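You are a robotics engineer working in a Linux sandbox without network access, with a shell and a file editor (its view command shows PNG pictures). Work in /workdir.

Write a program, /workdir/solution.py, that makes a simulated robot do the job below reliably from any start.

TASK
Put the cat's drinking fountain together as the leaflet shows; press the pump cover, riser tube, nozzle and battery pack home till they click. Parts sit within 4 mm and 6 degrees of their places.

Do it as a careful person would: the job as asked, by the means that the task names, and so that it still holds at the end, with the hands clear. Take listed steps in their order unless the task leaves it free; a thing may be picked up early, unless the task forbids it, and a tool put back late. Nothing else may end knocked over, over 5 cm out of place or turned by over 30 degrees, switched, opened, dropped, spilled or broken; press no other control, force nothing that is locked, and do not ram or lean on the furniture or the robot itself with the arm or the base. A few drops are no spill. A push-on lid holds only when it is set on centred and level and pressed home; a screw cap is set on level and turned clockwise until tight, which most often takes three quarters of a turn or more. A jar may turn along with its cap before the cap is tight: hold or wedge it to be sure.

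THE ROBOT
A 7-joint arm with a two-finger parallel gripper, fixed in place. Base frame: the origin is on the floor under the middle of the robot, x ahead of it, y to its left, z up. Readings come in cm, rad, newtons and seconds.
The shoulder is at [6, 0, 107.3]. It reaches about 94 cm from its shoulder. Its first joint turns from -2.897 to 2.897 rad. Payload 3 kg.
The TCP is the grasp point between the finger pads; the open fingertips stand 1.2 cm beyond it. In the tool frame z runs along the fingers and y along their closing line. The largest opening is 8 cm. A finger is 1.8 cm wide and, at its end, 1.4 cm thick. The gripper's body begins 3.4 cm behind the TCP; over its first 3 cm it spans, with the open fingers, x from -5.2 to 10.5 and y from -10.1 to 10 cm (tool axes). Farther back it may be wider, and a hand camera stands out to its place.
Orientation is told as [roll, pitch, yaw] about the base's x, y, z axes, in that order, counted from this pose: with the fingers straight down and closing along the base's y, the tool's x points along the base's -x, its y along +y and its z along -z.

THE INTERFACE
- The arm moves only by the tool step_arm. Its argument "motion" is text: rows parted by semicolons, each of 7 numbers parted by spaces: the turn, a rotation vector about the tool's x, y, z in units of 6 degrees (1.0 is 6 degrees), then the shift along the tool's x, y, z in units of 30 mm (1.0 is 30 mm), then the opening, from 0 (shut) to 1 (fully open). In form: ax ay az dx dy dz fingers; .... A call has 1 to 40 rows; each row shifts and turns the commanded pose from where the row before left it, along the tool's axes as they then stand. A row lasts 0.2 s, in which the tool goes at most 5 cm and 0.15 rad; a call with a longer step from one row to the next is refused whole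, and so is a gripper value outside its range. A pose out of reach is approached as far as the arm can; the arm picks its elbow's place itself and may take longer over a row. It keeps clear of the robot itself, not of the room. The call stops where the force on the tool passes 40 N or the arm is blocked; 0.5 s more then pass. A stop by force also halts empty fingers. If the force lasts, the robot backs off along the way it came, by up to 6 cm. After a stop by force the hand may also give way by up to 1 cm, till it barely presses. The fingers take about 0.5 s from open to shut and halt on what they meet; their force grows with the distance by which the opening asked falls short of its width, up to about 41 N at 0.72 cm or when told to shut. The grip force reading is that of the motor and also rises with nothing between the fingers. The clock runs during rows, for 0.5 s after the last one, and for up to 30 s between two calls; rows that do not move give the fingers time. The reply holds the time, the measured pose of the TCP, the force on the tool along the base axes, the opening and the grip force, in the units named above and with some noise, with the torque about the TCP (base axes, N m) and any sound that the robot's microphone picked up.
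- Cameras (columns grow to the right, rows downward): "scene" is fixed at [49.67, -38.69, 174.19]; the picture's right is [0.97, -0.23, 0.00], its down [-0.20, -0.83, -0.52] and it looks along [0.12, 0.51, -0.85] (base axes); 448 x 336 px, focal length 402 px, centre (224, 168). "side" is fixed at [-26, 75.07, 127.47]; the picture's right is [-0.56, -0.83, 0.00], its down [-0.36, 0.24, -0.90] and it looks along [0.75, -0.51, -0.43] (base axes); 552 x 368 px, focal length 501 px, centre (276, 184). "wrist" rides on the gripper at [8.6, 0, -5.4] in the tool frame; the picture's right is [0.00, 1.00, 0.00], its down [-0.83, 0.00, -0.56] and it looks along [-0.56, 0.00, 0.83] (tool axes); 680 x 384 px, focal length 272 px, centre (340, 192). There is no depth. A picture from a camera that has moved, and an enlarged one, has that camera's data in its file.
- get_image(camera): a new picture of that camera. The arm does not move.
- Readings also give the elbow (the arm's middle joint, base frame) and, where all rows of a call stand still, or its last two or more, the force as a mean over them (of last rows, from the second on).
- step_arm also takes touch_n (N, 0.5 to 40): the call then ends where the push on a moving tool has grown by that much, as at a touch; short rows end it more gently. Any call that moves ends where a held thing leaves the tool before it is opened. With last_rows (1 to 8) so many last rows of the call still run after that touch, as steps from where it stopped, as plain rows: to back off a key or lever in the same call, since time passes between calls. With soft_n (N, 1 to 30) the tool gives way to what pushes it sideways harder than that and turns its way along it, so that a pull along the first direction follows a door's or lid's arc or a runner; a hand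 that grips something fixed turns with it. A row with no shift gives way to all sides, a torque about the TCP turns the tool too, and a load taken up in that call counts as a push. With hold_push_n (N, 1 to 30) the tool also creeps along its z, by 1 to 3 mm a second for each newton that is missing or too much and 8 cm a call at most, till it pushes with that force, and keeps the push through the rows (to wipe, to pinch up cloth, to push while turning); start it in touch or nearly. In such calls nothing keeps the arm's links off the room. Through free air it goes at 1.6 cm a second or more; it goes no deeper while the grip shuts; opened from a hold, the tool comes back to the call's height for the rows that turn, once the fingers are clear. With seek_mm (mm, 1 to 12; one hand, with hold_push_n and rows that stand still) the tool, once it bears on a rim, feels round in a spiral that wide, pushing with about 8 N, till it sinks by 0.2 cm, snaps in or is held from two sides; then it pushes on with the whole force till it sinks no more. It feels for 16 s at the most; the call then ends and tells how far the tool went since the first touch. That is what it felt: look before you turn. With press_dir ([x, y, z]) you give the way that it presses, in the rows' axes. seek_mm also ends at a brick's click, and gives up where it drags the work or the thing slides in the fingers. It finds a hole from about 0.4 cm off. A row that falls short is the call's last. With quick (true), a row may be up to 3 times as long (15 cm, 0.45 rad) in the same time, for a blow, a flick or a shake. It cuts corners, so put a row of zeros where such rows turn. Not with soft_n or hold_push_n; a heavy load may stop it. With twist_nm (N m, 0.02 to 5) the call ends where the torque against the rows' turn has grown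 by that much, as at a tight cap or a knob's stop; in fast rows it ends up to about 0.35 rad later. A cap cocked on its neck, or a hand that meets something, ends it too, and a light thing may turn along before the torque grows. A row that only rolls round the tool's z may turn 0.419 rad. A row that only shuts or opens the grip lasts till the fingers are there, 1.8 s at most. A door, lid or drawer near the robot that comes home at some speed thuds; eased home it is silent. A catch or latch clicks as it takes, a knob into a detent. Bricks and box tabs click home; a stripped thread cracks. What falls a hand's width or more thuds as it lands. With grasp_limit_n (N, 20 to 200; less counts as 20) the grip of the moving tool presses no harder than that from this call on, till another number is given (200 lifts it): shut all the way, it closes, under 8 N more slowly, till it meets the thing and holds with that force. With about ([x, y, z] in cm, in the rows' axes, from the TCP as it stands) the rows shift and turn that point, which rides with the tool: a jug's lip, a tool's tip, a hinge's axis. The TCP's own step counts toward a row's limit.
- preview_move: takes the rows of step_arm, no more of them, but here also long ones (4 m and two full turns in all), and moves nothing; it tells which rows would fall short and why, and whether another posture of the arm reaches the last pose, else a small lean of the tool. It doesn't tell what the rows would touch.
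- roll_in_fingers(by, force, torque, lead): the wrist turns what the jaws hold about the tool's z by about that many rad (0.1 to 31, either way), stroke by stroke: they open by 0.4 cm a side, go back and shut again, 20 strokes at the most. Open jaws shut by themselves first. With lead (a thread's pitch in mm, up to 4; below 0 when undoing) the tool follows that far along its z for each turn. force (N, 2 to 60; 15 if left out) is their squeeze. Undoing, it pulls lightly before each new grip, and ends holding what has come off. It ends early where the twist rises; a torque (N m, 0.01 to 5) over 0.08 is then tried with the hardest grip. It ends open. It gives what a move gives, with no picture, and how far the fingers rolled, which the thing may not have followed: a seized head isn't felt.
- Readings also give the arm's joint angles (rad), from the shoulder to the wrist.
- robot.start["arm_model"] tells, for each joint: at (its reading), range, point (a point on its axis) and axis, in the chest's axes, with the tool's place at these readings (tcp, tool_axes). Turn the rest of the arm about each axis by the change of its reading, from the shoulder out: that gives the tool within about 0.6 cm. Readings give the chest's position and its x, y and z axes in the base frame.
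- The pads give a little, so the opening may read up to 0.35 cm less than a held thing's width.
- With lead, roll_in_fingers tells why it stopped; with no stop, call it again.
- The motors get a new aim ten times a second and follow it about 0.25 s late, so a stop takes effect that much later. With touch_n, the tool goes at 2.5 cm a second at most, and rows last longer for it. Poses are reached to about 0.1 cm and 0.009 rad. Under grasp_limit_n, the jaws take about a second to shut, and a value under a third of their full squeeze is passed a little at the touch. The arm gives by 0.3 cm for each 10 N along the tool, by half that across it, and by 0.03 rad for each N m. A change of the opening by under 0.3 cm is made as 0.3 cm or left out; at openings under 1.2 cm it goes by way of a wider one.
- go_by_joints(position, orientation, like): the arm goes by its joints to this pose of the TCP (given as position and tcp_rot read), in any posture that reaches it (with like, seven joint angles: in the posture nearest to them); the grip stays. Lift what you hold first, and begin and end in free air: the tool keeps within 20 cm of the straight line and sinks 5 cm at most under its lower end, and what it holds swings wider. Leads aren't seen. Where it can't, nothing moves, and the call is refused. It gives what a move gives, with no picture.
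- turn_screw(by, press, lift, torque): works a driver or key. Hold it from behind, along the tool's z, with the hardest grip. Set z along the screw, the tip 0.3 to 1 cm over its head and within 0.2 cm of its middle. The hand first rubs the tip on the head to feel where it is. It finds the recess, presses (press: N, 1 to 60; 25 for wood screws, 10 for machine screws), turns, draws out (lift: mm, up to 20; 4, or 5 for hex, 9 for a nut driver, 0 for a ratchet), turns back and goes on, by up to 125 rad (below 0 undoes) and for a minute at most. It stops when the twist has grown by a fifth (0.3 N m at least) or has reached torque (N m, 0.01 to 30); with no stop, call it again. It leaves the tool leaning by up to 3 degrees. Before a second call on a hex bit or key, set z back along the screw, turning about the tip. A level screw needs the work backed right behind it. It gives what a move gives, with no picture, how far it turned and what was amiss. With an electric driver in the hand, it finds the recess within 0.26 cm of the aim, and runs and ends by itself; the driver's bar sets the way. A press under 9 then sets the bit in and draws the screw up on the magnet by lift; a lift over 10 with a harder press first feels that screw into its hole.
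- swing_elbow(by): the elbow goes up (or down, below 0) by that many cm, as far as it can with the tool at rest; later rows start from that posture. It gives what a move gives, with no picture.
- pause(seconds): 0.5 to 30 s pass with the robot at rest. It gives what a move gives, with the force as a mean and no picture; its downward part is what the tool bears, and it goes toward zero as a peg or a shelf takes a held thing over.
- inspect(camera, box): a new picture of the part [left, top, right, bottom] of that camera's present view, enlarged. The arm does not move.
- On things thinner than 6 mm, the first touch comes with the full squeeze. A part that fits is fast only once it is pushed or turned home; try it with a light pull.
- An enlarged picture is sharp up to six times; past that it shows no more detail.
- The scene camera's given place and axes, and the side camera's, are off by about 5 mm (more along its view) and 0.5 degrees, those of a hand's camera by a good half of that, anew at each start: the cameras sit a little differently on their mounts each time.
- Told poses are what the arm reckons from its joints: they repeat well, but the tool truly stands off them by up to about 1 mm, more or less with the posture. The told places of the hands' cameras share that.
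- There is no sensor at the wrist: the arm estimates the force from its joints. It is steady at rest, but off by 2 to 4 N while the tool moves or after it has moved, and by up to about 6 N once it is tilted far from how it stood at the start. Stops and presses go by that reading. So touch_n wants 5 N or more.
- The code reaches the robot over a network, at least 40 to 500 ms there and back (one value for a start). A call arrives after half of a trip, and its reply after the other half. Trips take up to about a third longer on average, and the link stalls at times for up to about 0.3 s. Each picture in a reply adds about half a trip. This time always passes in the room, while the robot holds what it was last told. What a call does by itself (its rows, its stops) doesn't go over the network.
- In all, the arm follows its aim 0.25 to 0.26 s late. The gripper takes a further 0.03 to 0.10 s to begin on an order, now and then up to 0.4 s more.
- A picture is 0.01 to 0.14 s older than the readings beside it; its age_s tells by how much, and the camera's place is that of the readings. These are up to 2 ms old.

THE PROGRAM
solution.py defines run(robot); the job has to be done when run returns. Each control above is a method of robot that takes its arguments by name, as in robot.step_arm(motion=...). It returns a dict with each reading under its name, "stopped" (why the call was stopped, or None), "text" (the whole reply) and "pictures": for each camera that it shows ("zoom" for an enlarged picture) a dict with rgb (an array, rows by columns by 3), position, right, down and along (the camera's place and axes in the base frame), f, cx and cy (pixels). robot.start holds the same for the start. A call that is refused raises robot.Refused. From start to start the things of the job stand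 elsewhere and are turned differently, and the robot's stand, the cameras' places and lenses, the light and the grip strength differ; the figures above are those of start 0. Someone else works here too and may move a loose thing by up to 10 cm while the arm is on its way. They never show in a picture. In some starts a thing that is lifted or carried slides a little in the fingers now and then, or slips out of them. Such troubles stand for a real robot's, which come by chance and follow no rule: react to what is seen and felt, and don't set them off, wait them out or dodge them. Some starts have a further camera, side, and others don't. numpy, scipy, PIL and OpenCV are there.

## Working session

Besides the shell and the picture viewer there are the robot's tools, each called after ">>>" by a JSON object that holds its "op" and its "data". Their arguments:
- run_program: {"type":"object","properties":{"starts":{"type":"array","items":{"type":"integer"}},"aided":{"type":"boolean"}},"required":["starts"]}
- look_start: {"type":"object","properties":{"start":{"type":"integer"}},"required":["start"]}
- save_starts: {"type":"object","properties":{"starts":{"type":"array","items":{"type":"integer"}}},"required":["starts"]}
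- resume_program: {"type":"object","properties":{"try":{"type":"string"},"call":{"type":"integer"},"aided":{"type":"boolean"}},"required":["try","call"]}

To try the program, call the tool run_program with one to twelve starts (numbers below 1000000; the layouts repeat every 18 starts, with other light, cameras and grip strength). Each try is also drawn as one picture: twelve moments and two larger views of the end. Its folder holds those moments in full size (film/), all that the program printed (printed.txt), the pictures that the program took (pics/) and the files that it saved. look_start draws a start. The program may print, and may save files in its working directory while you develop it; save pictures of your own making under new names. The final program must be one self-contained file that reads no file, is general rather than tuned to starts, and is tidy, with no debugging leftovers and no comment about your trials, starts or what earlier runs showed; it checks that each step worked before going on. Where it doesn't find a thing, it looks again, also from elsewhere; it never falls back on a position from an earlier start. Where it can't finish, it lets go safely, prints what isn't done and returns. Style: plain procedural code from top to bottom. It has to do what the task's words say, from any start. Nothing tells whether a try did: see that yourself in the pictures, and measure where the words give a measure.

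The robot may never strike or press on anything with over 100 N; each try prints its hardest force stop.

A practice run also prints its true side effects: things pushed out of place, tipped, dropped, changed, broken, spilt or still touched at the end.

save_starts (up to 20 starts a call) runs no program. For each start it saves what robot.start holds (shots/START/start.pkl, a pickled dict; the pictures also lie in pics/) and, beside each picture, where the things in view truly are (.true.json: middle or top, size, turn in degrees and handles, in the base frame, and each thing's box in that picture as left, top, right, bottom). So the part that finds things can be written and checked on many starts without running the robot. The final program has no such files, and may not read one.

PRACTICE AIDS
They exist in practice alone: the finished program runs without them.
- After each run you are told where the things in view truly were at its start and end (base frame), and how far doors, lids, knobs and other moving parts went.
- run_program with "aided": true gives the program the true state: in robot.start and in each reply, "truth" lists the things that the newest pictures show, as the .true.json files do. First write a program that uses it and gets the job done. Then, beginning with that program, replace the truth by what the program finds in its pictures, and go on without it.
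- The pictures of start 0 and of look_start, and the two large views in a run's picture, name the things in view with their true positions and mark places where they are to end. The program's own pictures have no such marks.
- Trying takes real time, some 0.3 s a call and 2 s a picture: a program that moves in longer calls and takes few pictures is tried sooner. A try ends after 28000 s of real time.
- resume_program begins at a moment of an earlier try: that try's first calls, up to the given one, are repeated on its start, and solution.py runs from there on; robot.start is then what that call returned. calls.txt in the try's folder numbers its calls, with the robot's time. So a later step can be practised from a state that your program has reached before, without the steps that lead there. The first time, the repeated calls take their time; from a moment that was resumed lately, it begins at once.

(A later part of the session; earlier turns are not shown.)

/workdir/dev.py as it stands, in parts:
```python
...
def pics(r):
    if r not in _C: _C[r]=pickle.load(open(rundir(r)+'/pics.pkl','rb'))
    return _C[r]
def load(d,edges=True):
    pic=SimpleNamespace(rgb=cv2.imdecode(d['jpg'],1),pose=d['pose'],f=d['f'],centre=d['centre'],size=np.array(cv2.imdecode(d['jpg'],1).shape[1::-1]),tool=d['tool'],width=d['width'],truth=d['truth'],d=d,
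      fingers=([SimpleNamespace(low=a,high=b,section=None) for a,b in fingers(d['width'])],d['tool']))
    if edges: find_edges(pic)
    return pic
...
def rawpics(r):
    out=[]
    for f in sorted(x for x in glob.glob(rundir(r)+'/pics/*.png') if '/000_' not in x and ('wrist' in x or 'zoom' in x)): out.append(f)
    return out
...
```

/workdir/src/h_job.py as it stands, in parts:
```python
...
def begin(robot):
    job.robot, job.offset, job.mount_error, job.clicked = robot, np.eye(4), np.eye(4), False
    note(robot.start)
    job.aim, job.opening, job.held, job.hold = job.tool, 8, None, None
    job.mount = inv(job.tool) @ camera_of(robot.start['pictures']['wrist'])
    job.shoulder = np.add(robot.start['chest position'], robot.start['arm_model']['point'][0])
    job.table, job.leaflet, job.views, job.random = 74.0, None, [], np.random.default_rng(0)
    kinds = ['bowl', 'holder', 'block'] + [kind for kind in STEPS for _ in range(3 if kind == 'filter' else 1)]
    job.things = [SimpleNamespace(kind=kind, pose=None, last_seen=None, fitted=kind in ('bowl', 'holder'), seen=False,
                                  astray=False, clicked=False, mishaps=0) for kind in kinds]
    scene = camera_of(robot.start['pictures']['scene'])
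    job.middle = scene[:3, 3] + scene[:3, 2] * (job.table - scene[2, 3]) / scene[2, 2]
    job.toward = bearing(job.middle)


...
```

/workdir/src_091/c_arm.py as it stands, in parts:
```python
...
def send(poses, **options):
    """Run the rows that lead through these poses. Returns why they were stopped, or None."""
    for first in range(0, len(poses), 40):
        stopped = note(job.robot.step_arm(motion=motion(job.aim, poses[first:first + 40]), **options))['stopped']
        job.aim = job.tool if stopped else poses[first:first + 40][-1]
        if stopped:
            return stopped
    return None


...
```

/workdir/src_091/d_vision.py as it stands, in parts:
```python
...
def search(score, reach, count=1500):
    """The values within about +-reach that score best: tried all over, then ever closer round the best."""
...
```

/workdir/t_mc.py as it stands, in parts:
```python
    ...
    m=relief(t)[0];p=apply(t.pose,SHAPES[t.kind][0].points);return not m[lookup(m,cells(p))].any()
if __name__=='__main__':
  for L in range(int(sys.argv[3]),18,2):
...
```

>>> {"op": "resume_program", "data": {"try": "091_start83", "call": 534, "aided": true}}

```text
start 83: the program ran to its end; ended at 854 s after 5 calls; force stops 0; side effects: none; picture: runs/092_start83/film.png
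truly, at the start (base frame, cm): cat fountain bowl middle [18.8, 56.8, 78.2], turned -93.0 degrees; fountain pump middle [-19.0, 42.5, 75.3], turned -164.0 degrees; impeller middle [-22.0, 48.6, 75.3], turned -129.0 degrees; foam sleeve middle [3.1, 59.9, 75.7], turned -168.0 degrees; filter basket middle [-16.6, 63.9, 75.7], turned 43.0 degrees; carbon filter middle [27.9, 77.0, 74.8], turned -112.0 degrees; carbon filter middle [58.1, 48.8, 74.8], turned 13.0 degrees; carbon filter middle [52.8, 38.8, 74.8], turned -157.0 degrees; steel drinking dish middle [45.6, 67.8, 75.1], turned 60.0 degrees; flower spout middle [68.8, 52.7, 74.8], turned -105.0 degrees; pump cover middle [0.8, 40.1, 75.6], turned -127.0 degrees; riser tube middle [-7.3, 42.5, 74.9], turned -152.0 degrees; nozzle middle [45.8, 48.6, 74.8], turned -90.0 degrees; battery pack middle [43.5, 42.1, 75.0], turned 75.0 degrees
truly, at the end (base frame, cm): cat fountain bowl middle [18.8, 56.8, 78.2], turned -93.0 degrees; fountain pump middle [18.8, 58.7, 76.3], turned 166.0 degrees; foam sleeve middle [18.9, 58.6, 76.7], turned -107.0 degrees; filter basket middle [18.8, 58.8, 81.1], turned 27.0 degrees; steel drinking dish middle [18.8, 58.8, 82.8], turned 72.0 degrees; pump cover middle [18.8, 58.7, 78.4], turned -159.0 degrees; riser tube middle [18.8, 58.7, 82.7], turned -32.0 degrees; battery pack middle [43.5, 42.1, 75.0], turned 75.0 degrees; small drying block middle [-5.5, 47.8, 74.8], turned 0.0 degrees; fountain leaflet middle [17.6, 92.1, 87.3], turned 2.0 degrees
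start [18.77, 58.67, 84.09] [-0.005, -0.152, 1.26] F [0.3, -0.4, -1.9] T [-0.1, 0.0, 0.24] w 2.96 26.4 None None
    [('ain bowl', [18.8, 56.8, 78.2], -93.0, 0), ('ain pump', [18.8, 58.7, 76.3], 166.0, 0), ('impeller', [18.8, 58.6, 77.1], -167.0, 0), ('m sleeve', [18.9, 58.6, 76.7], -107.0, 0), ('r basket', [18.8, 58.8, 81.1], 27.0, 0), ('n filter', [16.3, 55.0, 80.5], -160.0, 0), ('n filter', [16.7, 62.8, 80.5], 84.0, 0), ('n filter', [23.3, 58.6, 80.5], 155.0, 0), ('ing dish', [18.8, 58.8, 82.9], 72.0, 0), ('mp cover', [18.8, 58.7, 78.4], -159.0, 0), ('ser tube', [18.8, 58.7, 82.7], -32.0, 0)]
open [18.77, 58.67, 84.1] [-0.005, -0.152, 1.26] F [0.3, -0.3, -0.6] T [-0.13, -0.05, 0.22] w 4.26 0.1 None None
    [('ain bowl', [18.8, 56.8, 78.2], -93.0, 0), ('ain pump', [18.8, 58.7, 76.3], 166.0, 0), ('m sleeve', [18.9, 58.6, 76.7], -107.0, 0), ('r basket', [18.8, 58.8, 81.1], 27.0, 0), ('ing dish', [18.8, 58.8, 82.8], 72.0, 0), ('mp cover', [18.8, 58.7, 78.4], -159.0, 0), ('ser tube', [18.8, 58.7, 82.7], -32.0, 0)]
```

```bash
cd /workdir && cp solution_084.py solution.py
```

```text
(no output)
```

```bash
cd /workdir; ls runs/092_start83/pics; cat > dh.py <<'E'
import json,sys,glob,numpy as np,cv2
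from PIL import Image
def holes(f,c,z=81.95):
    j=json.load(open(f.replace('.png','.json')));im=np.array(Image.open(f).convert('L')).astype(np.float32)
    A=np.radians(np.arange(0,360,0.5));best=None
    for dx in np.arange(-.6,.61,.1):
      for dy in np.arange(-.6,.61,.1):
        for r in (6.4,6.6,6.8,7.0):
            P=np.stack([c[0]+dx+r*np.cos(A),c[1]+dy+r*np.sin(A),0*A+z],1)-j['position']
            d=P@j['along'];u=P@j['right']/d*j['f']+j['cx'];v=P@j['down']/d*j['f']+j['cy']
            ok=(d>1)&(u>1)&(v>1)&(u<im.shape[1]-2)&(v<im.shape[0]-2)
            if ok.sum()<120: continue
            g=im[v[ok].astype(int),u[ok].astype(int)];g=np.clip(np.convolve(np.pad(g,15,'edge'),np.ones(31)/31,'valid')-g,0,80)
            s=(g*np.exp(24j*A[ok])).sum()
            if best is None or abs(s)>best[0]: best=(abs(s),np.degrees(np.angle(s))/24%15,round(dx,1),round(dy,1),r,ok.sum())
    return best
if __name__=='__main__':
    c=eval(sys.argv[2])
    for f in sorted(glob.glob(sys.argv[1]+'/pics/*.png')):
        n=int(f.split('/')[-1][:3])
        if n>=int(sys.argv[3]) and ('zoom' in f or 'wrist' in f):
            b=holes(f,c);print(f.split('/')[-1],b and np.round(b,1))
E
python3 dh.py runs/091_start83 "(18.8,58.8)" 583; python3 dh.py runs/092_start83 "(18.8,58.8)" 0; sed -n 575,669p runs/091_start83/calls.txt | tr '\n' ';' | sed 's/step_arm/S/g; s/ s / /g'
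```

```text
589_wrist.json
589_wrist.png
590_scene.json
590_scene.png
592_wrist.json
592_wrist.png
593_scene.json
593_scene.png
583_zoom.png [ 1.2278e+03  4.2000e+00  1.0000e-01 -1.0000e-01  6.6000e+00  7.2000e+02]
592_zoom.png [ 3.5883e+03  1.1800e+01  1.0000e-01 -6.0000e-01  6.4000e+00  7.2000e+02]
595_wrist.png None
596_zoom.png None
599_zoom.png None
611_zoom.png [ 2.0494e+03  1.1000e+01 -3.0000e-01 -6.0000e-01  6.4000e+00  2.6200e+02]
618_zoom.png [ 3.066e+03  6.600e+00  3.000e-01 -5.000e-01  6.400e+00  4.010e+02]
621_wrist.png [ 3.0123e+03  5.6000e+00  3.0000e-01 -5.0000e-01  6.4000e+00  2.5600e+02]
622_zoom.png None
625_zoom.png None
637_zoom.png [ 2.9342e+03  5.8000e+00 -0.0000e+00 -6.0000e-01  6.4000e+00  3.4000e+02]
639_zoom.png [ 2.0005e+03  4.3000e+00 -6.0000e-01 -2.0000e-01  6.8000e+00  2.6900e+02]
653_zoom.png [ 1.7761e+03  5.3000e+00 -0.0000e+00 -5.0000e-01  6.4000e+00  1.2000e+02]
657_zoom.png None
660_zoom.png None
663_zoom.png None
667_zoom.png None
675_zoom.png None
679_zoom.png None
688_zoom.png None
691_zoom.png None
694_zoom.png None
698_zoom.png None
709_zoom.png [ 9.088e+02  1.240e+01  1.000e-01 -6.000e-01  6.400e+00  2.590e+02]
711_zoom.png [1.528e+03 1.180e+01 3.000e-01 2.000e-01 6.400e+00 1.640e+02]
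725_zoom.png None
589_wrist.png [ 2.0291e+03  1.1600e+01  2.0000e-01 -6.0000e-01  6.4000e+00  7.2000e+02]
592_wrist.png [ 3.3296e+03  1.2100e+01  1.0000e-01 -5.0000e-01  6.4000e+00  7.2000e+02]
575 908.0 S;576 909.5 S;577 910.9 S;578 911.4 preview_move;579 912.9 S;580 915.4 S;581 916.5 S;582 916.8 inspect;583 918.4 S;584 918.8 inspect;585 920.0 S;586 922.5 S;587 924.1 S;588 927.0 S;589 929.8 S;590 932.7 S;591 933.8 S;592 934.8 S;593 935.9 S;594 937.1 S;595 938.6 S;596 939.8 S;597 941.0 S;598 941.4 inspect;599 942.3 preview_move;600 946.2 S;601 947.2 S;602 947.5 inspect;603 948.2 preview_move;604 951.6 S;605 951.9 inspect;606 952.6 preview_move;607 956.3 S;608 956.7 inspect;609 966.0 preview_move;610 969.0 S;611 969.4 inspect;612 970.7 S;613 972.5 S;614 974.6 S;615 976.8 S;616 977.8 S;617 979.3 S;618 980.6 S;619 980.9 inspect;620 981.9 preview_move;621 986.2 S;622 988.0 S;623 988.3 inspect;624 991.0 S;625 993.8 S;626 995.4 S;627 996.9 S;628 998.3 S;629 999.6 S;630 1000.1 preview_move;631 1003.2 S;632 1003.6 inspect;633 1004.3 preview_move;634 1007.7 S;635 1008.0 inspect;636 1008.8 preview_move;637 1012.5 S;638 1012.8 inspect;639 1022.7 preview_move;640 1028.0 S;641 1028.4 inspect;642 1029.7 S;643 1031.6 S;644 1033.6 S;645 1035.8 S;646 1037.3 S;647 1038.7 S;648 1039.2 preview_move;649 1040.8 S;650 1044.3 S;651 1047.6 S;652 1048.0 inspect;653 1049.4 S;654 1049.7 inspect;655 1051.2 S;656 1054.7 S;657 1056.1 S;658 1059.0 S;659 1061.8 S;660 1064.7 S;661 1065.7 S;662 1066.8 S;663 1068.4 S;664 1069.8 S;665 1070.9 S;666 1072.1 S;667 1073.4 S;668 1073.7 inspect;669 1075.5 S;
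```

```bash
cd /workdir && cat > dy.py <<'E'
import glob,re,pickle,numpy as np
rows=[]
for D in sorted(glob.glob('/workdir/runs/0[5-9]*_start*')):
    try: L=open(D+'/log.txt').read().split('\n')
    except: continue
    if not any('>bring_home dish' in l for l in L): continue
    try: P=pickle.load(open(D+'/pics.pkl','rb'))
    except: continue
    def yaws(p):
        t={x['name']:x for x in p['truth'] or []}
        return [t[n]['yaw'] if n in t else np.nan for n in('steel drinking dish','filter basket','cat fountain bowl')]
    first=True
    for i,l in enumerate(L):
        if '>bring_home dish' in l:
            j=i+1
            while j<len(L) and not re.search(r'= (True|False)|!',L[j]): j+=1
            seg=L[i+1:j];call=int(l.split()[0])
            before=[yaws(p) for p in P if p['call']<=call];after=[yaws(p) for p in P if p['call']>call]
            d=before[-1][0];b=[y[1] for y in before if y[1]==y[1]]
            if not b or d!=d: continue
            b=b[-1];w=re.search(r' w (\S+)',seg[0]).group(1)
            later=[y for y in after if y[0]==y[0] and y[1]==y[1]]
            ok=L[j].split()[-1]
            rows.append(((d-b)%30,D[-11:].lstrip('/'),w,'SEEK' if any('seek_mm' in s for s in seg) else 'push' if any('hold_push' in s for s in seg) else '-','LIMIT' if any('its limit' in s for s in seg) else '',ok,
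              [(int((y[0]-d+180)%360-180),int((y[1]-b+180)%360-180)) for y in (later[:1]+later[-1:])] if ok=='True' else ''))
    del P
for r in sorted(rows,key=lambda r:r[0]): print(*r)
E
timeout 400 python3 dy.py
```

```text
0.0 057_start0 2.88 SEEK  True [(-1, -1), (-1, -1)]
0.0 057_start11 2.96 -  True [(0, 0), (0, 0)]
0.0 073_start22 2.88 SEEK  True [(0, 0), (0, 0)]
0.0 074_start34 2.88 -  True [(0, 0), (0, 0)]
0.0 090_start79 2.89 -  False 
0.0 090_start79 2.89 -  False 
0.0 090_start79 2.89 -  False 
1.0 057_start6 2.97 -  True [(1, 0), (1, 0)]
1.0 073_start18 2.88 SEEK  True [(-1, 1), (-1, 0)]
2.0 072_start21 2.9 SEEK  True [(-1, 2), (-98, -98)]
2.0 073_start21 2.9 SEEK  True [(-1, 0), (-1, 0)]
2.0 075_start36 2.89 -  True [(-1, 0), (-1, 0)]
2.0 078_start42 2.99 -  True [(0, 0), (0, 0)]
2.0 081_start54 2.88 SEEK  True [(0, -1), (0, -1)]
2.0 087_start78 2.96 SEEK  True [(0, 0), (0, 0)]
2.0 090_start75 2.92 -  False 
2.0 090_start75 2.92 -  False 
2.0 090_start75 2.89 -  True [(0, 0), (0, 0)]
4.0 057_start4 2.91 -  True [(-1, 0), (-1, 0)]
4.0 063_start9 2.93 -  True [(0, 0), (0, 0)]
4.0 072_start27 2.92 -  True [(0, 0), (0, 0)]
4.0 078_start45 2.91 -  True [(0, 0), (0, 0)]
4.0 082_start58 2.91 -  True [(-1, 13), (-1, 13)]
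4.0 089_start75 2.99 -  True [(0, 0), (0, 0)]
4.0 089_start79 2.92 SEEK  True [(-5, 3), (-5, 3)]
5.0 057_start7 2.92 -  True [(1, 0), (1, 0)]
5.0 082_start60 2.94 SEEK  True [(12, 2), (12, 2)]
5.0 082_start61 2.92 -  True [(0, 0), (0, 0)]
5.0 089_start78 2.96 -  True [(0, 0), (27, -4)]
5.0 089_start78 2.92 SEEK  True [(-5, -6), (-5, -6)]
5.0 090_start76 2.91 -  False 
5.0 090_start76 2.91 -  False 
5.0 090_start76 2.91 -  True [(0, 0), (0, 0)]
5.0 090_start78 2.96 -  True [(0, 0), (0, 0)]
6.0 078_start43 2.92 SEEK  True [(-6, 1), (-6, 0)]
6.0 078_start46 2.92 -  True [(0, 0), (0, -1)]
6.0 087_start82 2.94 -  True [(-5, -2), (-5, -2)]
7.0 073_start25 2.94 -  True [(0, 0), (0, 0)]
8.0 082_start62 2.95 -  True [(0, 0), (0, 0)]
9.0 081_start55 2.94 -  True [(0, 0), (0, 0)]
10.0 074_start32 2.97 -  True [(0, 0), (0, -1)]
10.0 078_start41 2.97 -  True [(0, 0), (-1, 0)]
11.0 075_start32 2.97 SEEK  True [(-1, 0), (-1, 1)]
11.0 075_start33 2.92 SEEK  True [(4, 0), (4, 0)]
11.0 087_start77 2.93 -  True [(0, 0), (0, 0)]
12.0 063_start17 2.96 -  True [(0, 0), (0, -1)]
12.0 075_start38 2.99 -  True [(-2, 2), (-2, 2)]
12.0 081_start51 2.9 SEEK  True [(1, 0), (1, 0)]
12.0 081_start53 2.95 SEEK  True [(0, 0), (0, 0)]
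13.0 070_start15 2.91 -  True [(-1, 0), (-1, 0)]
13.0 074_start35 2.97 SEEK  True [(-2, 1), (-2, 1)]
13.0 081_start49 2.89 SEEK  True [(0, 0), (0, 0)]
14.0 057_start2 2.91 - LIMIT True [(32, 0), (32, 0)]
14.0 073_start20 2.88 -  True [(0, 0), (0, 0)]
14.0 074_start31 2.88 -  True [(0, 0), (0, 0)]
14.0 075_start38 2.89 SEEK  True [(1, 3), (-1, 5)]
14.0 082_start56 2.88 -  True [(0, 0), (0, 0)]
15.0 072_start29 3.0 -  True [(0, 1), (0, 1)]
15.0 078_start47 2.96 SEEK  True [(10, 2), (10, 3)]
15.0 089_start80 2.95 -  True [(0, 0), (0, 0)]
16.0 082_start51 2.88 -  True [(0, 0), (0, 0)]
17.0 073_start24 2.96 -  True [(0, 0), (0, 0)]
18.0 057_start3 2.92 SEEK  True [(4, 4), (4, 4)]
18.0 075_start39 2.89 SEEK  True [(-3, 0), (-3, 0)]
18.0 082_start57 2.9 SEEK  True [(-2, 1), (-2, 1)]
18.0 087_start81 2.87 -  True [(-4, 0), (-4, 0)]
18.0 089_start75 2.96 -  True [(0, 0), (32, 16)]
19.0 087_start75 2.92 SEEK  True [(-3, 0), (-3, 0)]
19.0 087_start76 2.91 SEEK LIMIT True [(-3, 6), (-3, 6)]
19.0 089_start81 2.9 -  True [(0, 0), (-58, -1)]
20.0 070_start10 2.95 -  True [(0, 1), (0, 1)]
20.0 078_start40 2.9 SEEK  True [(-3, 0), (-3, 1)]
20.0 089_start76 2.91 -  True [(-4, 0), (9, -15)]
20.0 089_start81 2.94 SEEK LIMIT True [(1, -1), (1, -1)]
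20.0 090_start81 2.9 -  True [(-3, 0), (-3, 0)]
21.0 063_start10 2.95 SEEK  True [(-1, 0), (-1, 0)]
21.0 063_start14 2.94 -  True [(0, 0), (0, 1)]
21.0 072_start8 2.94 -  True [(0, 0), (0, 0)]
21.0 074_start28 2.94 -  True [(0, 0), (0, 0)]
21.0 089_start76 2.94 SEEK  True [(-6, 1), (-6, 1)]
22.0 087_start79 2.92 SEEK  True [(-6, 0), (-6, 0)]
22.0 087_start80 2.95 -  True [(0, 0), (0, 0)]
22.0 090_start80 2.95 -  False 
23.0 063_start8 2.94 -  True [(1, 0), (1, 0)]
23.0 074_start26 2.95 -  True [(0, 0), (0, 0)]
23.0 090_start80 2.94 -  False 
24.0 073_start19 2.93 -  True [(0, 0), (0, 0)]
24.0 075_start37 2.93 SEEK  True [(0, 0), (0, 0)]
24.0 090_start79 2.92 SEEK  True [(5, -1), (5, -1)]
25.0 063_start12 2.9 SEEK  True [(1, 0), (1, 0)]
25.0 081_start50 2.97 SEEK  True [(-4, -3), (-4, -3)]
26.0 057_start5 2.91 -  True [(4, 0), (4, 0)]
26.0 070_start16 2.91 -  True [(0, 0), (0, 0)]
26.0 072_start16 2.91 -  True [(0, 0), (0, 0)]
26.0 074_start30 2.91 -  True [(1, 0), (1, 0)]
26.0 081_start48 2.91 -  True [(1, 0), (1, 0)]
26.0 081_start52 2.92 -  True [(0, 0), (0, 0)]
27.0 072_start17 2.96 SEEK  True [(0, 1), (0, 2)]
27.0 078_start44 2.94 -  True [(0, 0), (0, 0)]
27.0 082_start59 2.94 SEEK  True [(1, 0), (1, 0)]
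28.0 072_start1 2.9 SEEK  True [(2, 1), (2, 1)]
28.0 089_start79 2.92 -  True [(0, 0), (-5, -3)]
29.0 072_start13 2.88 -  True [(0, 0), (0, 1)]
29.0 073_start23 2.88 -  True [(0, 0), (0, 0)]
29.0 090_start79 2.89 -  False 
29.0 090_start79 2.89 -  False 
29.0 090_start79 2.89 -  False 
29.0 090_start79 2.89 -  False 
29.0 090_start79 2.89 -  False 
29.0 090_start80 2.88 -  False 
29.0 090_start80 2.88 -  True [(0, 0), (0, 0)]
```

```bash
cd /workdir && cp solution_091.py solution.py && cmp solution.py runs/091_start83/solution.py && echo "same as run 091"
```

```text
same as run 091
```

>>> {"op": "run_program", "data": {"starts": [89,90,91,92,93,94]}}

```text
start 89: the program ran to its end; ended at 777 s after 617 calls; force stops 1, the hardest at 40 N; side effects: none; picture: runs/093_start89/film.png
truly, at the start (base frame, cm): cat fountain bowl middle [23.1, 46.6, 78.2], turned 65.0 degrees; fountain pump middle [33.1, 64.2, 75.3], turned -9.0 degrees; impeller middle [-0.6, 77.6, 75.3], turned 65.0 degrees; foam sleeve middle [12.8, 75.6, 75.7], turned -39.0 degrees; filter basket middle [-16.2, 68.3, 75.7], turned -130.0 degrees; carbon filter middle [36.8, 72.4, 74.8], turned -41.0 degrees; carbon filter middle [66.2, 43.6, 74.8], turned 154.0 degrees; carbon filter middle [41.1, 43.4, 74.8], turned -103.0 degrees; steel drinking dish middle [51.0, 69.5, 75.1], turned -3.0 degrees; flower spout middle [65.8, 56.7, 74.8], turned -57.0 degrees; pump cover middle [1.7, 65.5, 75.6], turned -117.0 degrees; riser tube middle [-9.6, 52.7, 74.9], turned 45.0 degrees; nozzle middle [56.9, 57.1, 74.8], turned -28.0 degrees; battery pack middle [28.1, 71.4, 75.0], turned -148.0 degrees
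truly, at the end (base frame, cm): cat fountain bowl middle [18.0, 54.5, 78.2], turned 65.0 degrees; fountain pump middle [17.2, 53.0, 76.3], turned 2.0 degrees; impeller middle [17.3, 52.9, 77.1], turned 47.0 degrees; foam sleeve middle [17.2, 52.9, 76.7], turned -49.0 degrees; filter basket middle [17.3, 53.0, 81.1], turned -175.0 degrees; carbon filter middle [13.2, 54.9, 80.6], turned -96.0 degrees; carbon filter middle [17.8, 48.6, 80.5], turned -141.0 degrees; steel drinking dish middle [17.3, 53.1, 82.8], turned 17.0 degrees; flower spout middle [17.3, 53.0, 84.7], turned -22.0 degrees; pump cover middle [17.2, 53.0, 78.4], turned -130.0 degrees; riser tube middle [17.2, 53.0, 82.7], turned 95.0 degrees; nozzle middle [17.2, 53.0, 86.5], turned 6.0 degrees; battery pack middle [21.6, 62.3, 78.1], turned -115.0 degrees; fountain leaflet middle [21.9, 92.7, 87.3], turned -4.0 degrees; small drying block middle [-0.5, 47.8, 74.8], turned 0.0 degrees
The pump: something is in the way.
The fountain is put together.

start 90: the program ran to its end; ended at 681 s after 544 calls; force stops 0; side effects: none; picture: runs/093_start90/film.png
truly, at the start (base frame, cm): cat fountain bowl middle [59.8, 24.7, 78.2], turned -45.0 degrees; fountain pump middle [46.7, 36.2, 75.3], turned 128.0 degrees; impeller middle [37.1, 40.9, 75.3], turned -83.0 degrees; foam sleeve middle [32.6, 49.0, 75.7], turned -138.0 degrees; filter basket middle [41.8, 59.5, 75.7], turned 44.0 degrees; carbon filter middle [49.4, 8.5, 74.8], turned 63.0 degrees; carbon filter middle [66.6, 0.6, 74.8], turned 65.0 degrees; carbon filter middle [70.5, 9.5, 74.8], turned -153.0 degrees; steel drinking dish middle [88.8, 14.0, 75.1], turned -29.0 degrees; flower spout middle [74.4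, -5.2, 74.8], turned -25.0 degrees; pump cover middle [47.0, 16.8, 75.6], turned 134.0 degrees; riser tube middle [38.7, 21.7, 74.9], turned -172.0 degrees; battery pack middle [56.1, -2.9, 75.0], turned -145.0 degrees; small drying block middle [33.4, 34.2, 74.8], turned -45.0 degrees
truly, at the end (base frame, cm): cat fountain bowl middle [59.8, 24.7, 78.2], turned -45.0 degrees; fountain pump middle [58.5, 26.0, 76.3], turned 174.0 degrees; impeller middle [58.5, 25.9, 77.1], turned -104.0 degrees; foam sleeve middle [58.6, 26.0, 76.7], turned -149.0 degrees; filter basket middle [58.5, 25.9, 81.1], turned 75.0 degrees; carbon filter middle [61.6, 29.1, 80.6], turned 93.0 degrees; carbon filter middle [59.7, 21.6, 80.5], turned -19.0 degrees; carbon filter middle [54.2, 27.0, 80.5], turned 11.0 degrees; steel drinking dish middle [58.5, 25.9, 82.8], turned 1.0 degrees; flower spout middle [58.5, 26.0, 84.7], turned 5.0 degrees; pump cover middle [58.5, 26.0, 78.4], turned 150.0 degrees; riser tube middle [58.5, 26.0, 82.7], turned 14.0 degrees; nozzle middle [58.5, 26.0, 86.5], turned -65.0 degrees; battery pack middle [65.9, 18.6, 78.1], turned 136.0 degrees; fountain leaflet middle [77.9, 50.8, 87.3], turned -46.0 degrees; small drying block middle [33.4, 34.2, 74.8], turned -45.0 degrees
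The fountain is put together.

start 91: the program ran to its end; ended at 850 s after 593 calls; force stops 0; side effects: none; picture: runs/093_start91/film.png
truly, at the start (base frame, cm): cat fountain bowl middle [25.4, 61.2, 78.2], turned -92.0 degrees; fountain pump middle [4.1, 63.9, 75.3], turned 159.0 degrees; impeller middle [13.6, 64.2, 75.3], turned 102.0 degrees; foam sleeve middle [13.4, 40.5, 75.7], turned 58.0 degrees; filter basket middle [-10.1, 73.5, 75.7], turned -7.0 degrees; carbon filter middle [46.1, 43.5, 74.8], turned -28.0 degrees; carbon filter middle [64.3, 49.1, 74.8], turned 43.0 degrees; carbon filter middle [41.6, 63.6, 74.8], turned 139.0 degrees; steel drinking dish middle [57.3, 68.3, 75.1], turned 9.0 degrees; flower spout middle [30.5, 42.9, 74.8], turned -140.0 degrees; pump cover middle [-6.8, 52.7, 75.6], turned 87.0 degrees; riser tube middle [8.4, 50.8, 74.9], turned 109.0 degrees; nozzle middle [40.9, 69.9, 74.8], turned -53.0 degrees; battery pack middle [55.1, 45.7, 75.0], turned -45.0 degrees
truly, at the end (base frame, cm): cat fountain bowl middle [25.4, 61.2, 78.2], turned -92.0 degrees; fountain pump middle [25.5, 63.0, 76.3], turned 109.0 degrees; impeller middle [25.4, 62.9, 77.1], turned -5.0 degrees; foam sleeve middle [25.5, 62.9, 76.7], turned 56.0 degrees; filter basket middle [25.4, 63.0, 81.1], turned -92.0 degrees; carbon filter middle [23.0, 59.1, 80.6], turned -16.0 degrees; carbon filter middle [30.0, 62.9, 80.5], turned -4.0 degrees; steel drinking dish middle [25.5, 62.9, 82.8], turned 36.0 degrees; flower spout middle [25.5, 63.0, 84.7], turned -128.0 degrees; pump cover middle [25.5, 63.0, 78.4], turned 55.0 degrees; riser tube middle [25.5, 63.0, 82.7], turned 88.0 degrees; nozzle middle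 [25.5, 63.0, 86.4], turned -146.0 degrees; battery pack middle [25.1, 52.6, 78.1], turned 88.0 degrees; small drying block middle [-0.5, 47.8, 74.8], turned 0.0 degrees; fountain leaflet middle [25.7, 91.9, 87.3], turned 3.0 degrees
The pump: it is no longer where it was.
The filter: it does not seem to sit home.
The fountain is put together.

start 92: the program ran to its end; ended at 911 s after 697 calls; force stops 0; side effects: none; picture: runs/093_start92/film.png
truly, at the start (base frame, cm): cat fountain bowl middle [49.9, -24.4, 78.2], turned -90.0 degrees; fountain pump middle [47.3, 7.9, 75.3], turned -15.0 degrees; impeller middle [47.4, -0.9, 75.3], turned 99.0 degrees; foam sleeve middle [35.0, -10.6, 75.7], turned -13.0 degrees; filter basket middle [59.4, -2.1, 75.7], turned 90.0 degrees; carbon filter middle [34.0, -48.7, 74.8], turned 32.0 degrees; carbon filter middle [62.8, -44.9, 74.8], turned 43.0 degrees; carbon filter middle [33.0, -60.4, 74.8], turned -59.0 degrees; steel drinking dish middle [49.0, -51.1, 75.1], turned 179.0 degrees; flower spout middle [32.3, -37.3, 74.8], turned -167.0 degrees; pump cover middle [53.5, 14.8, 75.6], turned -23.0 degrees; riser tube middle [44.0, -7.5, 74.9], turned 125.0 degrees; nozzle middle [32.9, -26.6, 74.8], turned -174.0 degrees; battery pack middle [64.1, -61.0, 75.0], turned 157.0 degrees
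truly, at the end (base frame, cm): cat fountain bowl middle [49.9, -24.4, 78.2], turned -90.0 degrees; fountain pump middle [49.9, -22.5, 76.3], turned -60.0 degrees; impeller middle [49.9, -22.5, 77.1], turned 30.0 degrees; foam sleeve middle [49.9, -22.5, 76.7], turned -28.0 degrees; filter basket middle [49.9, -22.5, 81.1], turned 31.0 degrees; carbon filter middle [47.6, -18.5, 80.5], turned 32.0 degrees; carbon filter middle [47.7, -26.4, 80.5], turned -32.0 degrees; carbon filter middle [54.4, -22.5, 80.5], turned 1.0 degrees; steel drinking dish middle [49.8, -22.5, 82.8], turned -149.0 degrees; flower spout middle [50.0, -22.5, 84.7], turned -140.0 degrees; pump cover middle [49.9, -22.5, 78.4], turned -83.0 degrees; riser tube middle [49.9, -22.5, 82.7], turned -60.0 degrees; nozzle middle [49.9, -22.5, 86.5], turned -174.0 degrees; battery pack middle [50.0, -33.1, 78.1], turned 90.0 degrees; fountain leaflet middle [81.1, -34.0, 87.3], turned -90.0 degrees; small drying block middle [37.8, 0.5, 74.8], turned -90.0 degrees
The dish: it slipped out of the fingers.
The battery: it does not seem to sit home.
The fountain is put together.

start 93: the program ran to its end; ended at 371 s after 192 calls; force stops 0; side effects: none; picture: runs/093_start93/film.png
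truly, at the start (base frame, cm): cat fountain bowl middle [31.6, 54.0, 78.2], turned 2.0 degrees; fountain pump middle [-4.7, 36.8, 75.3], turned 93.0 degrees; impeller middle [12.3, 35.4, 75.3], turned -34.0 degrees; foam sleeve middle [13.7, 46.9, 75.7], turned 86.0 degrees; filter basket middle [-0.9, 61.1, 75.7], turned -178.0 degrees; carbon filter middle [28.8, 69.3, 74.8], turned 75.0 degrees; carbon filter middle [37.7, 36.7, 74.8], turned -70.0 degrees; carbon filter middle [54.9, 39.7, 74.8], turned -51.0 degrees; steel drinking dish middle [62.6, 61.9, 75.1], turned 93.0 degrees; flower spout middle [65.0, 38.5, 74.8], turned -121.0 degrees; pump cover middle [21.3, 37.8, 75.6], turned 46.0 degrees; riser tube middle [-15.4, 43.6, 74.9], turned 44.0 degrees; nozzle middle [45.8, 57.0, 74.8], turned -88.0 degrees; battery pack middle [48.2, 42.6, 75.0], turned 91.0 degrees; small drying block middle [4.5, 42.8, 74.8], turned 0.0 degrees
truly, at the end (base frame, cm): cat fountain bowl middle [31.6, 54.0, 78.2], turned 2.0 degrees; fountain pump middle [29.8, 54.1, 76.3], turned 49.0 degrees; impeller middle [3.2, 36.7, 74.8], turned -68.0 degrees; foam sleeve middle [13.7, 46.9, 75.7], turned 86.0 degrees; filter basket middle [-0.9, 61.1, 75.7], turned -178.0 degrees; carbon filter middle [28.8, 69.3, 74.8], turned 75.0 degrees; carbon filter middle [37.7, 36.7, 74.8], turned -70.0 degrees; carbon filter middle [54.9, 39.7, 74.8], turned -51.0 degrees; steel drinking dish middle [62.6, 61.9, 75.1], turned 93.0 degrees; flower spout middle [65.0, 38.5, 74.8], turned -121.0 degrees; pump cover middle [21.3, 37.8, 75.6], turned 46.0 degrees; riser tube middle [-15.4, 43.6, 74.9], turned 44.0 degrees; nozzle middle [45.8, 57.0, 74.8], turned -88.0 degrees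; battery pack middle [48.2, 42.6, 75.0], turned 91.0 degrees; small drying block middle [4.5, 42.8, 74.8], turned 0.0 degrees
The impeller: the fingers missed it.
The impeller: the hand cannot get at it.
The impeller: the hand cannot get at it.
The impeller: the hand cannot get at it.
The impeller: the hand cannot get at it.
Not fitted: impeller, cover, sleeve, riser, basket, filter, filter, filter, dish, flower, nozzle, battery.

start 94: the program ran to its end; ended at 733 s after 555 calls; force stops 0; side effects: none; picture: runs/093_start94/film.png
truly, at the start (base frame, cm): cat fountain bowl middle [11.3, 58.8, 78.2], turned 7.0 degrees; fountain pump middle [41.1, 52.0, 75.3], turned 2.0 degrees; impeller middle [30.5, 48.8, 75.3], turned -179.0 degrees; foam sleeve middle [21.7, 43.3, 75.7], turned -109.0 degrees; filter basket middle [-13.4, 61.8, 75.7], turned 123.0 degrees; carbon filter middle [36.9, 67.4, 74.8], turned -93.0 degrees; carbon filter middle [40.8, 45.9, 74.8], turned 17.0 degrees; carbon filter middle [65.5, 45.2, 74.8], turned 106.0 degrees; steel drinking dish middle [58.1, 65.8, 75.1], turned 4.0 degrees; flower spout middle [50.3, 40.8, 74.8], turned -78.0 degrees; pump cover middle [-6.6, 38.6, 75.6], turned -18.0 degrees; riser tube middle [7.0, 37.6, 74.9], turned 151.0 degrees; nozzle middle [42.1, 35.5, 74.8], turned -9.0 degrees; battery pack middle [71.2, 59.1, 75.0], turned 87.0 degrees; small drying block middle [4.5, 42.8, 74.8], turned 0.0 degrees
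truly, at the end (base frame, cm): cat fountain bowl middle [11.3, 58.8, 78.2], turned 7.0 degrees; fountain pump middle [9.4, 58.6, 76.3], turned 23.0 degrees; foam sleeve middle [9.5, 58.5, 76.7], turned -102.0 degrees; filter basket middle [9.3, 58.6, 81.1], turned 127.0 degrees; carbon filter middle [8.8, 63.0, 80.5], turned -57.0 degrees; carbon filter middle [5.7, 55.8, 80.6], turned 174.0 degrees; carbon filter middle [13.4, 56.8, 80.6], turned 53.0 degrees; steel drinking dish middle [9.3, 58.6, 82.8], turned 38.0 degrees; flower spout middle [9.4, 58.6, 84.7], turned -48.0 degrees; pump cover middle [9.4, 58.6, 78.4], turned -42.0 degrees; riser tube middle [9.4, 58.6, 82.7], turned 67.0 degrees; nozzle middle [9.4, 58.6, 86.5], turned 28.0 degrees; battery pack middle [19.8, 59.8, 78.1], turned 6.0 degrees; fountain leaflet middle [25.2, 84.3, 87.3], turned -2.0 degrees; small drying block middle [4.5, 42.8, 74.8], turned 0.0 degrees
The fountain is put together.
```

```bash
cd /workdir && cat ends.py && for s in 89 91 93 94; do echo "== $s"; ls runs/093_start$s/pics | grep png | sed 's/.png//; s/_zoom//; s/_wrist/w/' | tr '\n' ' '; echo; done; cat runs/093_start89/printed.txt; python3 ends.py 91; cp ends.png ends91.png; python3 ends.py 93
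```

```text
import sys,glob
from PIL import Image,ImageDraw
Ds=[d for a in sys.argv[1:] for d in sorted(glob.glob('/workdir/runs/%03d_start*'%int(a)))]
W,H=480,300;n=len(Ds);M=Image.new('RGB',(3*W,H*((n+2)//3)))
for i,D in enumerate(Ds):
    im=Image.open(D+'/film.png').crop((640,600,1280,1000)).resize((W,H),Image.LANCZOS);ImageDraw.Draw(im).text((4,2),D.split('/')[-1],fill='white');M.paste(im,(i%3*W,i//3*H))
M.save('/workdir/ends.png')
for D in Ds:
    t=open(D+'/calls.txt').read()
    print(D[-12:],'clicks heard:',sum(('snap' in l or 'click' in l) for l in t.split('\n')))
== 89
000_scene 000_side 000w 003w 006w 010w 014 017 021 024 028 029 033w 036w 040w 045w 049w 050 053 073 074 090w 095 099 102 106 109 113 117w 121w 124w 128 131 135 140 153 160 163w 165 168 180 182 185 192 197w 198 201 213 225 228w 229 232 243 245 253 257w 258 262 270 276 286 291 294 299 330 333 346 350w 353 356 359 362w 363 366 370 383 385 394 398w 399 402 406 419 422 429 432w 433 438 442 453 457 459 467 470w 471 474 477 489 497 501w 502 505 509 520 535 539w 540 544 555 563 567w 568 571 582 596 599 602 605 608 616 622 631 634 637 641 652 654 668 
== 91
000_scene 000_side 000w 003w 007w 010w 014 017 021 024 028 029 033w 039w 042w 047w 051w 052 055 063w 066 070 074 078w 081w 085w 089 092 096 100 113 121 125w 126 143 145 153 158w 159 162 174 190 194w 195 199 210 212 220 224w 225 230 238 244 254w 255 260 292 294 296 312 315w 319 322 325 329w 330 333 337 348 356 360w 361 364 367 379 386 390w 391 395 399 411 418 423w 426 429 433 436 439 442 445w 446 450 453 464 472 476w 477 480 483 495 504 507w 508 511 523 530 533w 534 538 550 552 554 567 571 574 578 581 589 593 603 606 609 612 624 626 628 644 
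== 93
000_scene 000_side 000w 003w 007w 010w 014 018 021 025 028 030 034w 037w 041w 044w 048w 049 053 067 070 078 084w 086 089 103w 107 110 114 118 121 125 129w 133w 136w 140 143 147 153w 157 160 163 167 170 173 179w 182 186 189 192 196 199 205w 208 212 215 218 221 225 
== 94
000_scene 000_side 000w 003w 006w 010w 014 017 021 024 028 029 033w 036w 040w 043w 047w 048 051 065 067 076 080w 081 085 099 101 103 111 116w 117 121 134 147 150w 151 154 166 174 178w 179 183 192 197 207 211 214 219 252 254 256 268 271w 274 277 281 284w 285 288 291 303 311 315w 316 319 322 334 342 346w 347 351 356 367 370 377 381w 382 385 389 400 408 412w 413 416 419 431 438 446 448 450 460 464w 465 468 479 481 483 491 495w 496 499 510 512 514 529 534 537 540 544 552 556 568 571 574 577 589 591 606 
The pump: something is in the way.
The fountain is put together.
/091_start83 clicks heard: 0
/091_start84 clicks heard: 0
/091_start85 clicks heard: 0
/091_start86 clicks heard: 0
/091_start87 clicks heard: 0
/091_start88 clicks heard: 0
/093_start89 clicks heard: 0
/093_start90 clicks heard: 0
/093_start91 clicks heard: 0
/093_start92 clicks heard: 0
/093_start93 clicks heard: 0
/093_start94 clicks heard: 0
```

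View /workdir/runs/093_start93/film.png

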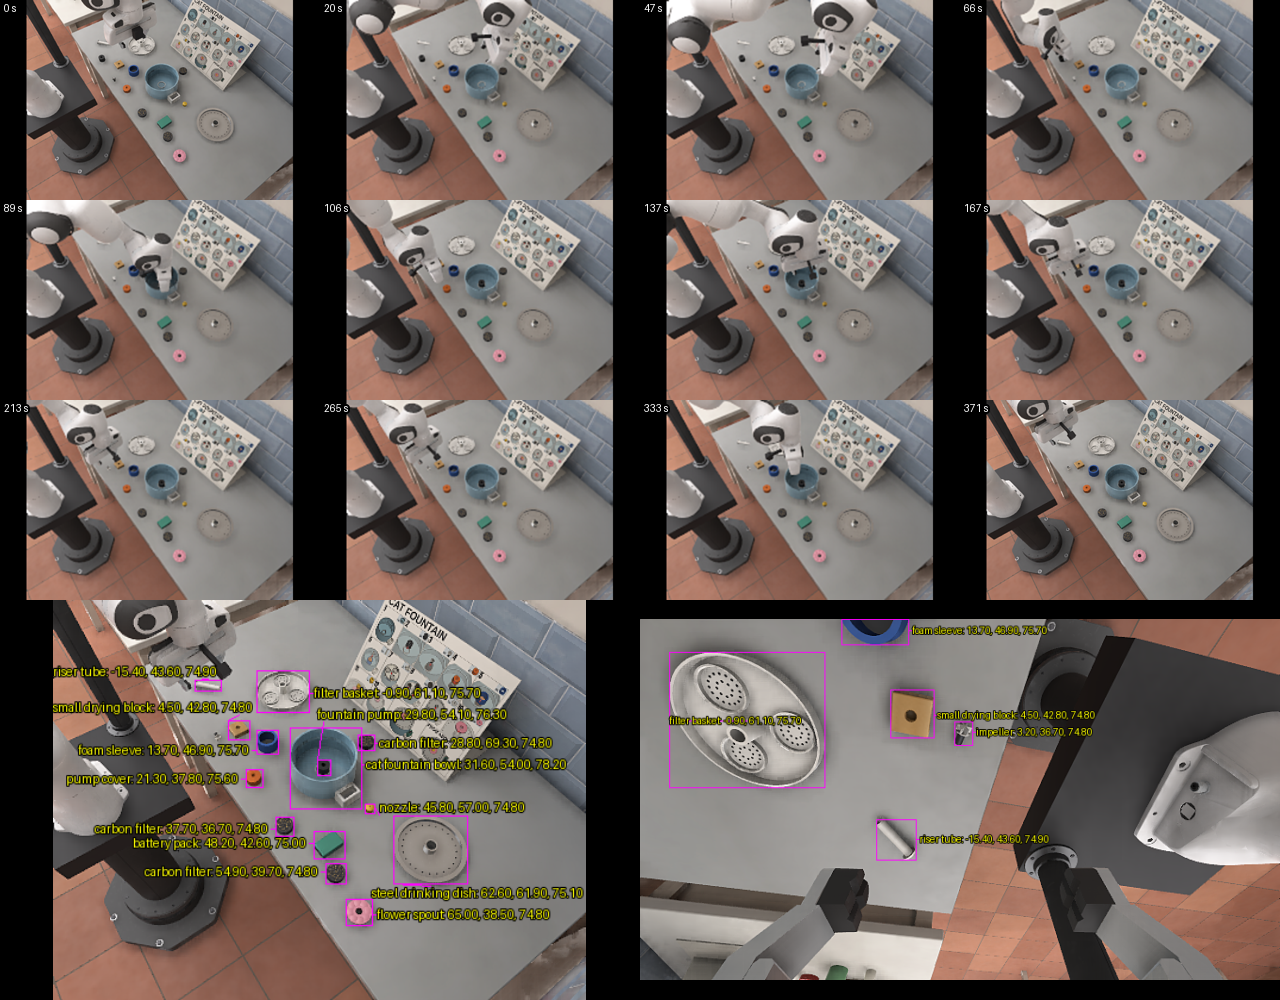

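View /workdir/runs/093_start89/film.png

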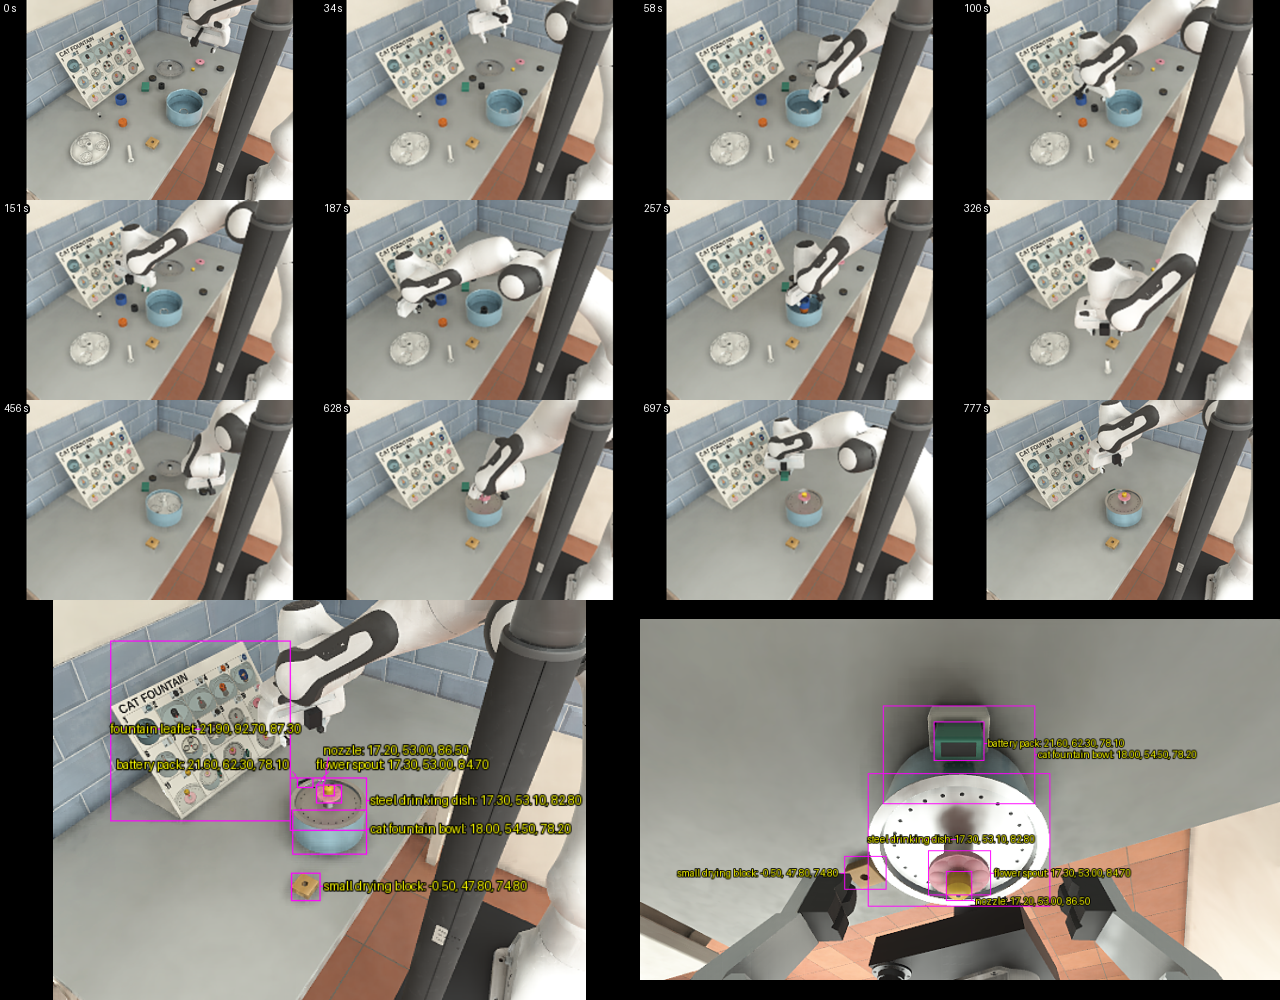

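```bash
cd /workdir && python3 - <<'E'
import glob
from PIL import Image,ImageDraw
L=[('093_start93',n) for n in (84,86,89,110,118,125,143,147)]+[('093_start89',n) for n in (3,6,10,74,90,474)]+[('093_start91',450),('093_start94',111),('091_start83',None)]
W,H=400,226;fs=[]
for d,n in L:
    if n is None:
        print(' '.join(f.split('/')[-1][:-4] for f in sorted(glob.glob('runs/%s/pics/*.png'%d))[20:60]));continue
    fs.append(glob.glob('runs/%s/pics/%03d_*.png'%(d,n))[0])
M=Image.new('RGB',(4*W,H*((len(fs)+3)//4)))
for i,f in enumerate(fs):
    im=Image.open(f).convert('RGB').resize((W,H),Image.LANCZOS);ImageDraw.Draw(im).text((4,2),f[9:],fill='red');M.paste(im,(i%4*W,i//4*H))
M.save('mont.png')
E
python3 ends.py 91 93 >/dev/null
```

```text
063_zoom 067_zoom 070_zoom 076_wrist 082_wrist 089_wrist 093_zoom 096_zoom 100_zoom 104_zoom 117_zoom 125_zoom 130_wrist 131_zoom 134_zoom 147_zoom 149_zoom 157_zoom 161_wrist 162_zoom 166_zoom 178_zoom 180_zoom 194_zoom 197_wrist 198_zoom 202_zoom 214_zoom 217_zoom 224_zoom 229_wrist 230_zoom 233_zoom 242_zoom 246_zoom 256_zoom 259_zoom 265_zoom 274_zoom 282_zoom
```

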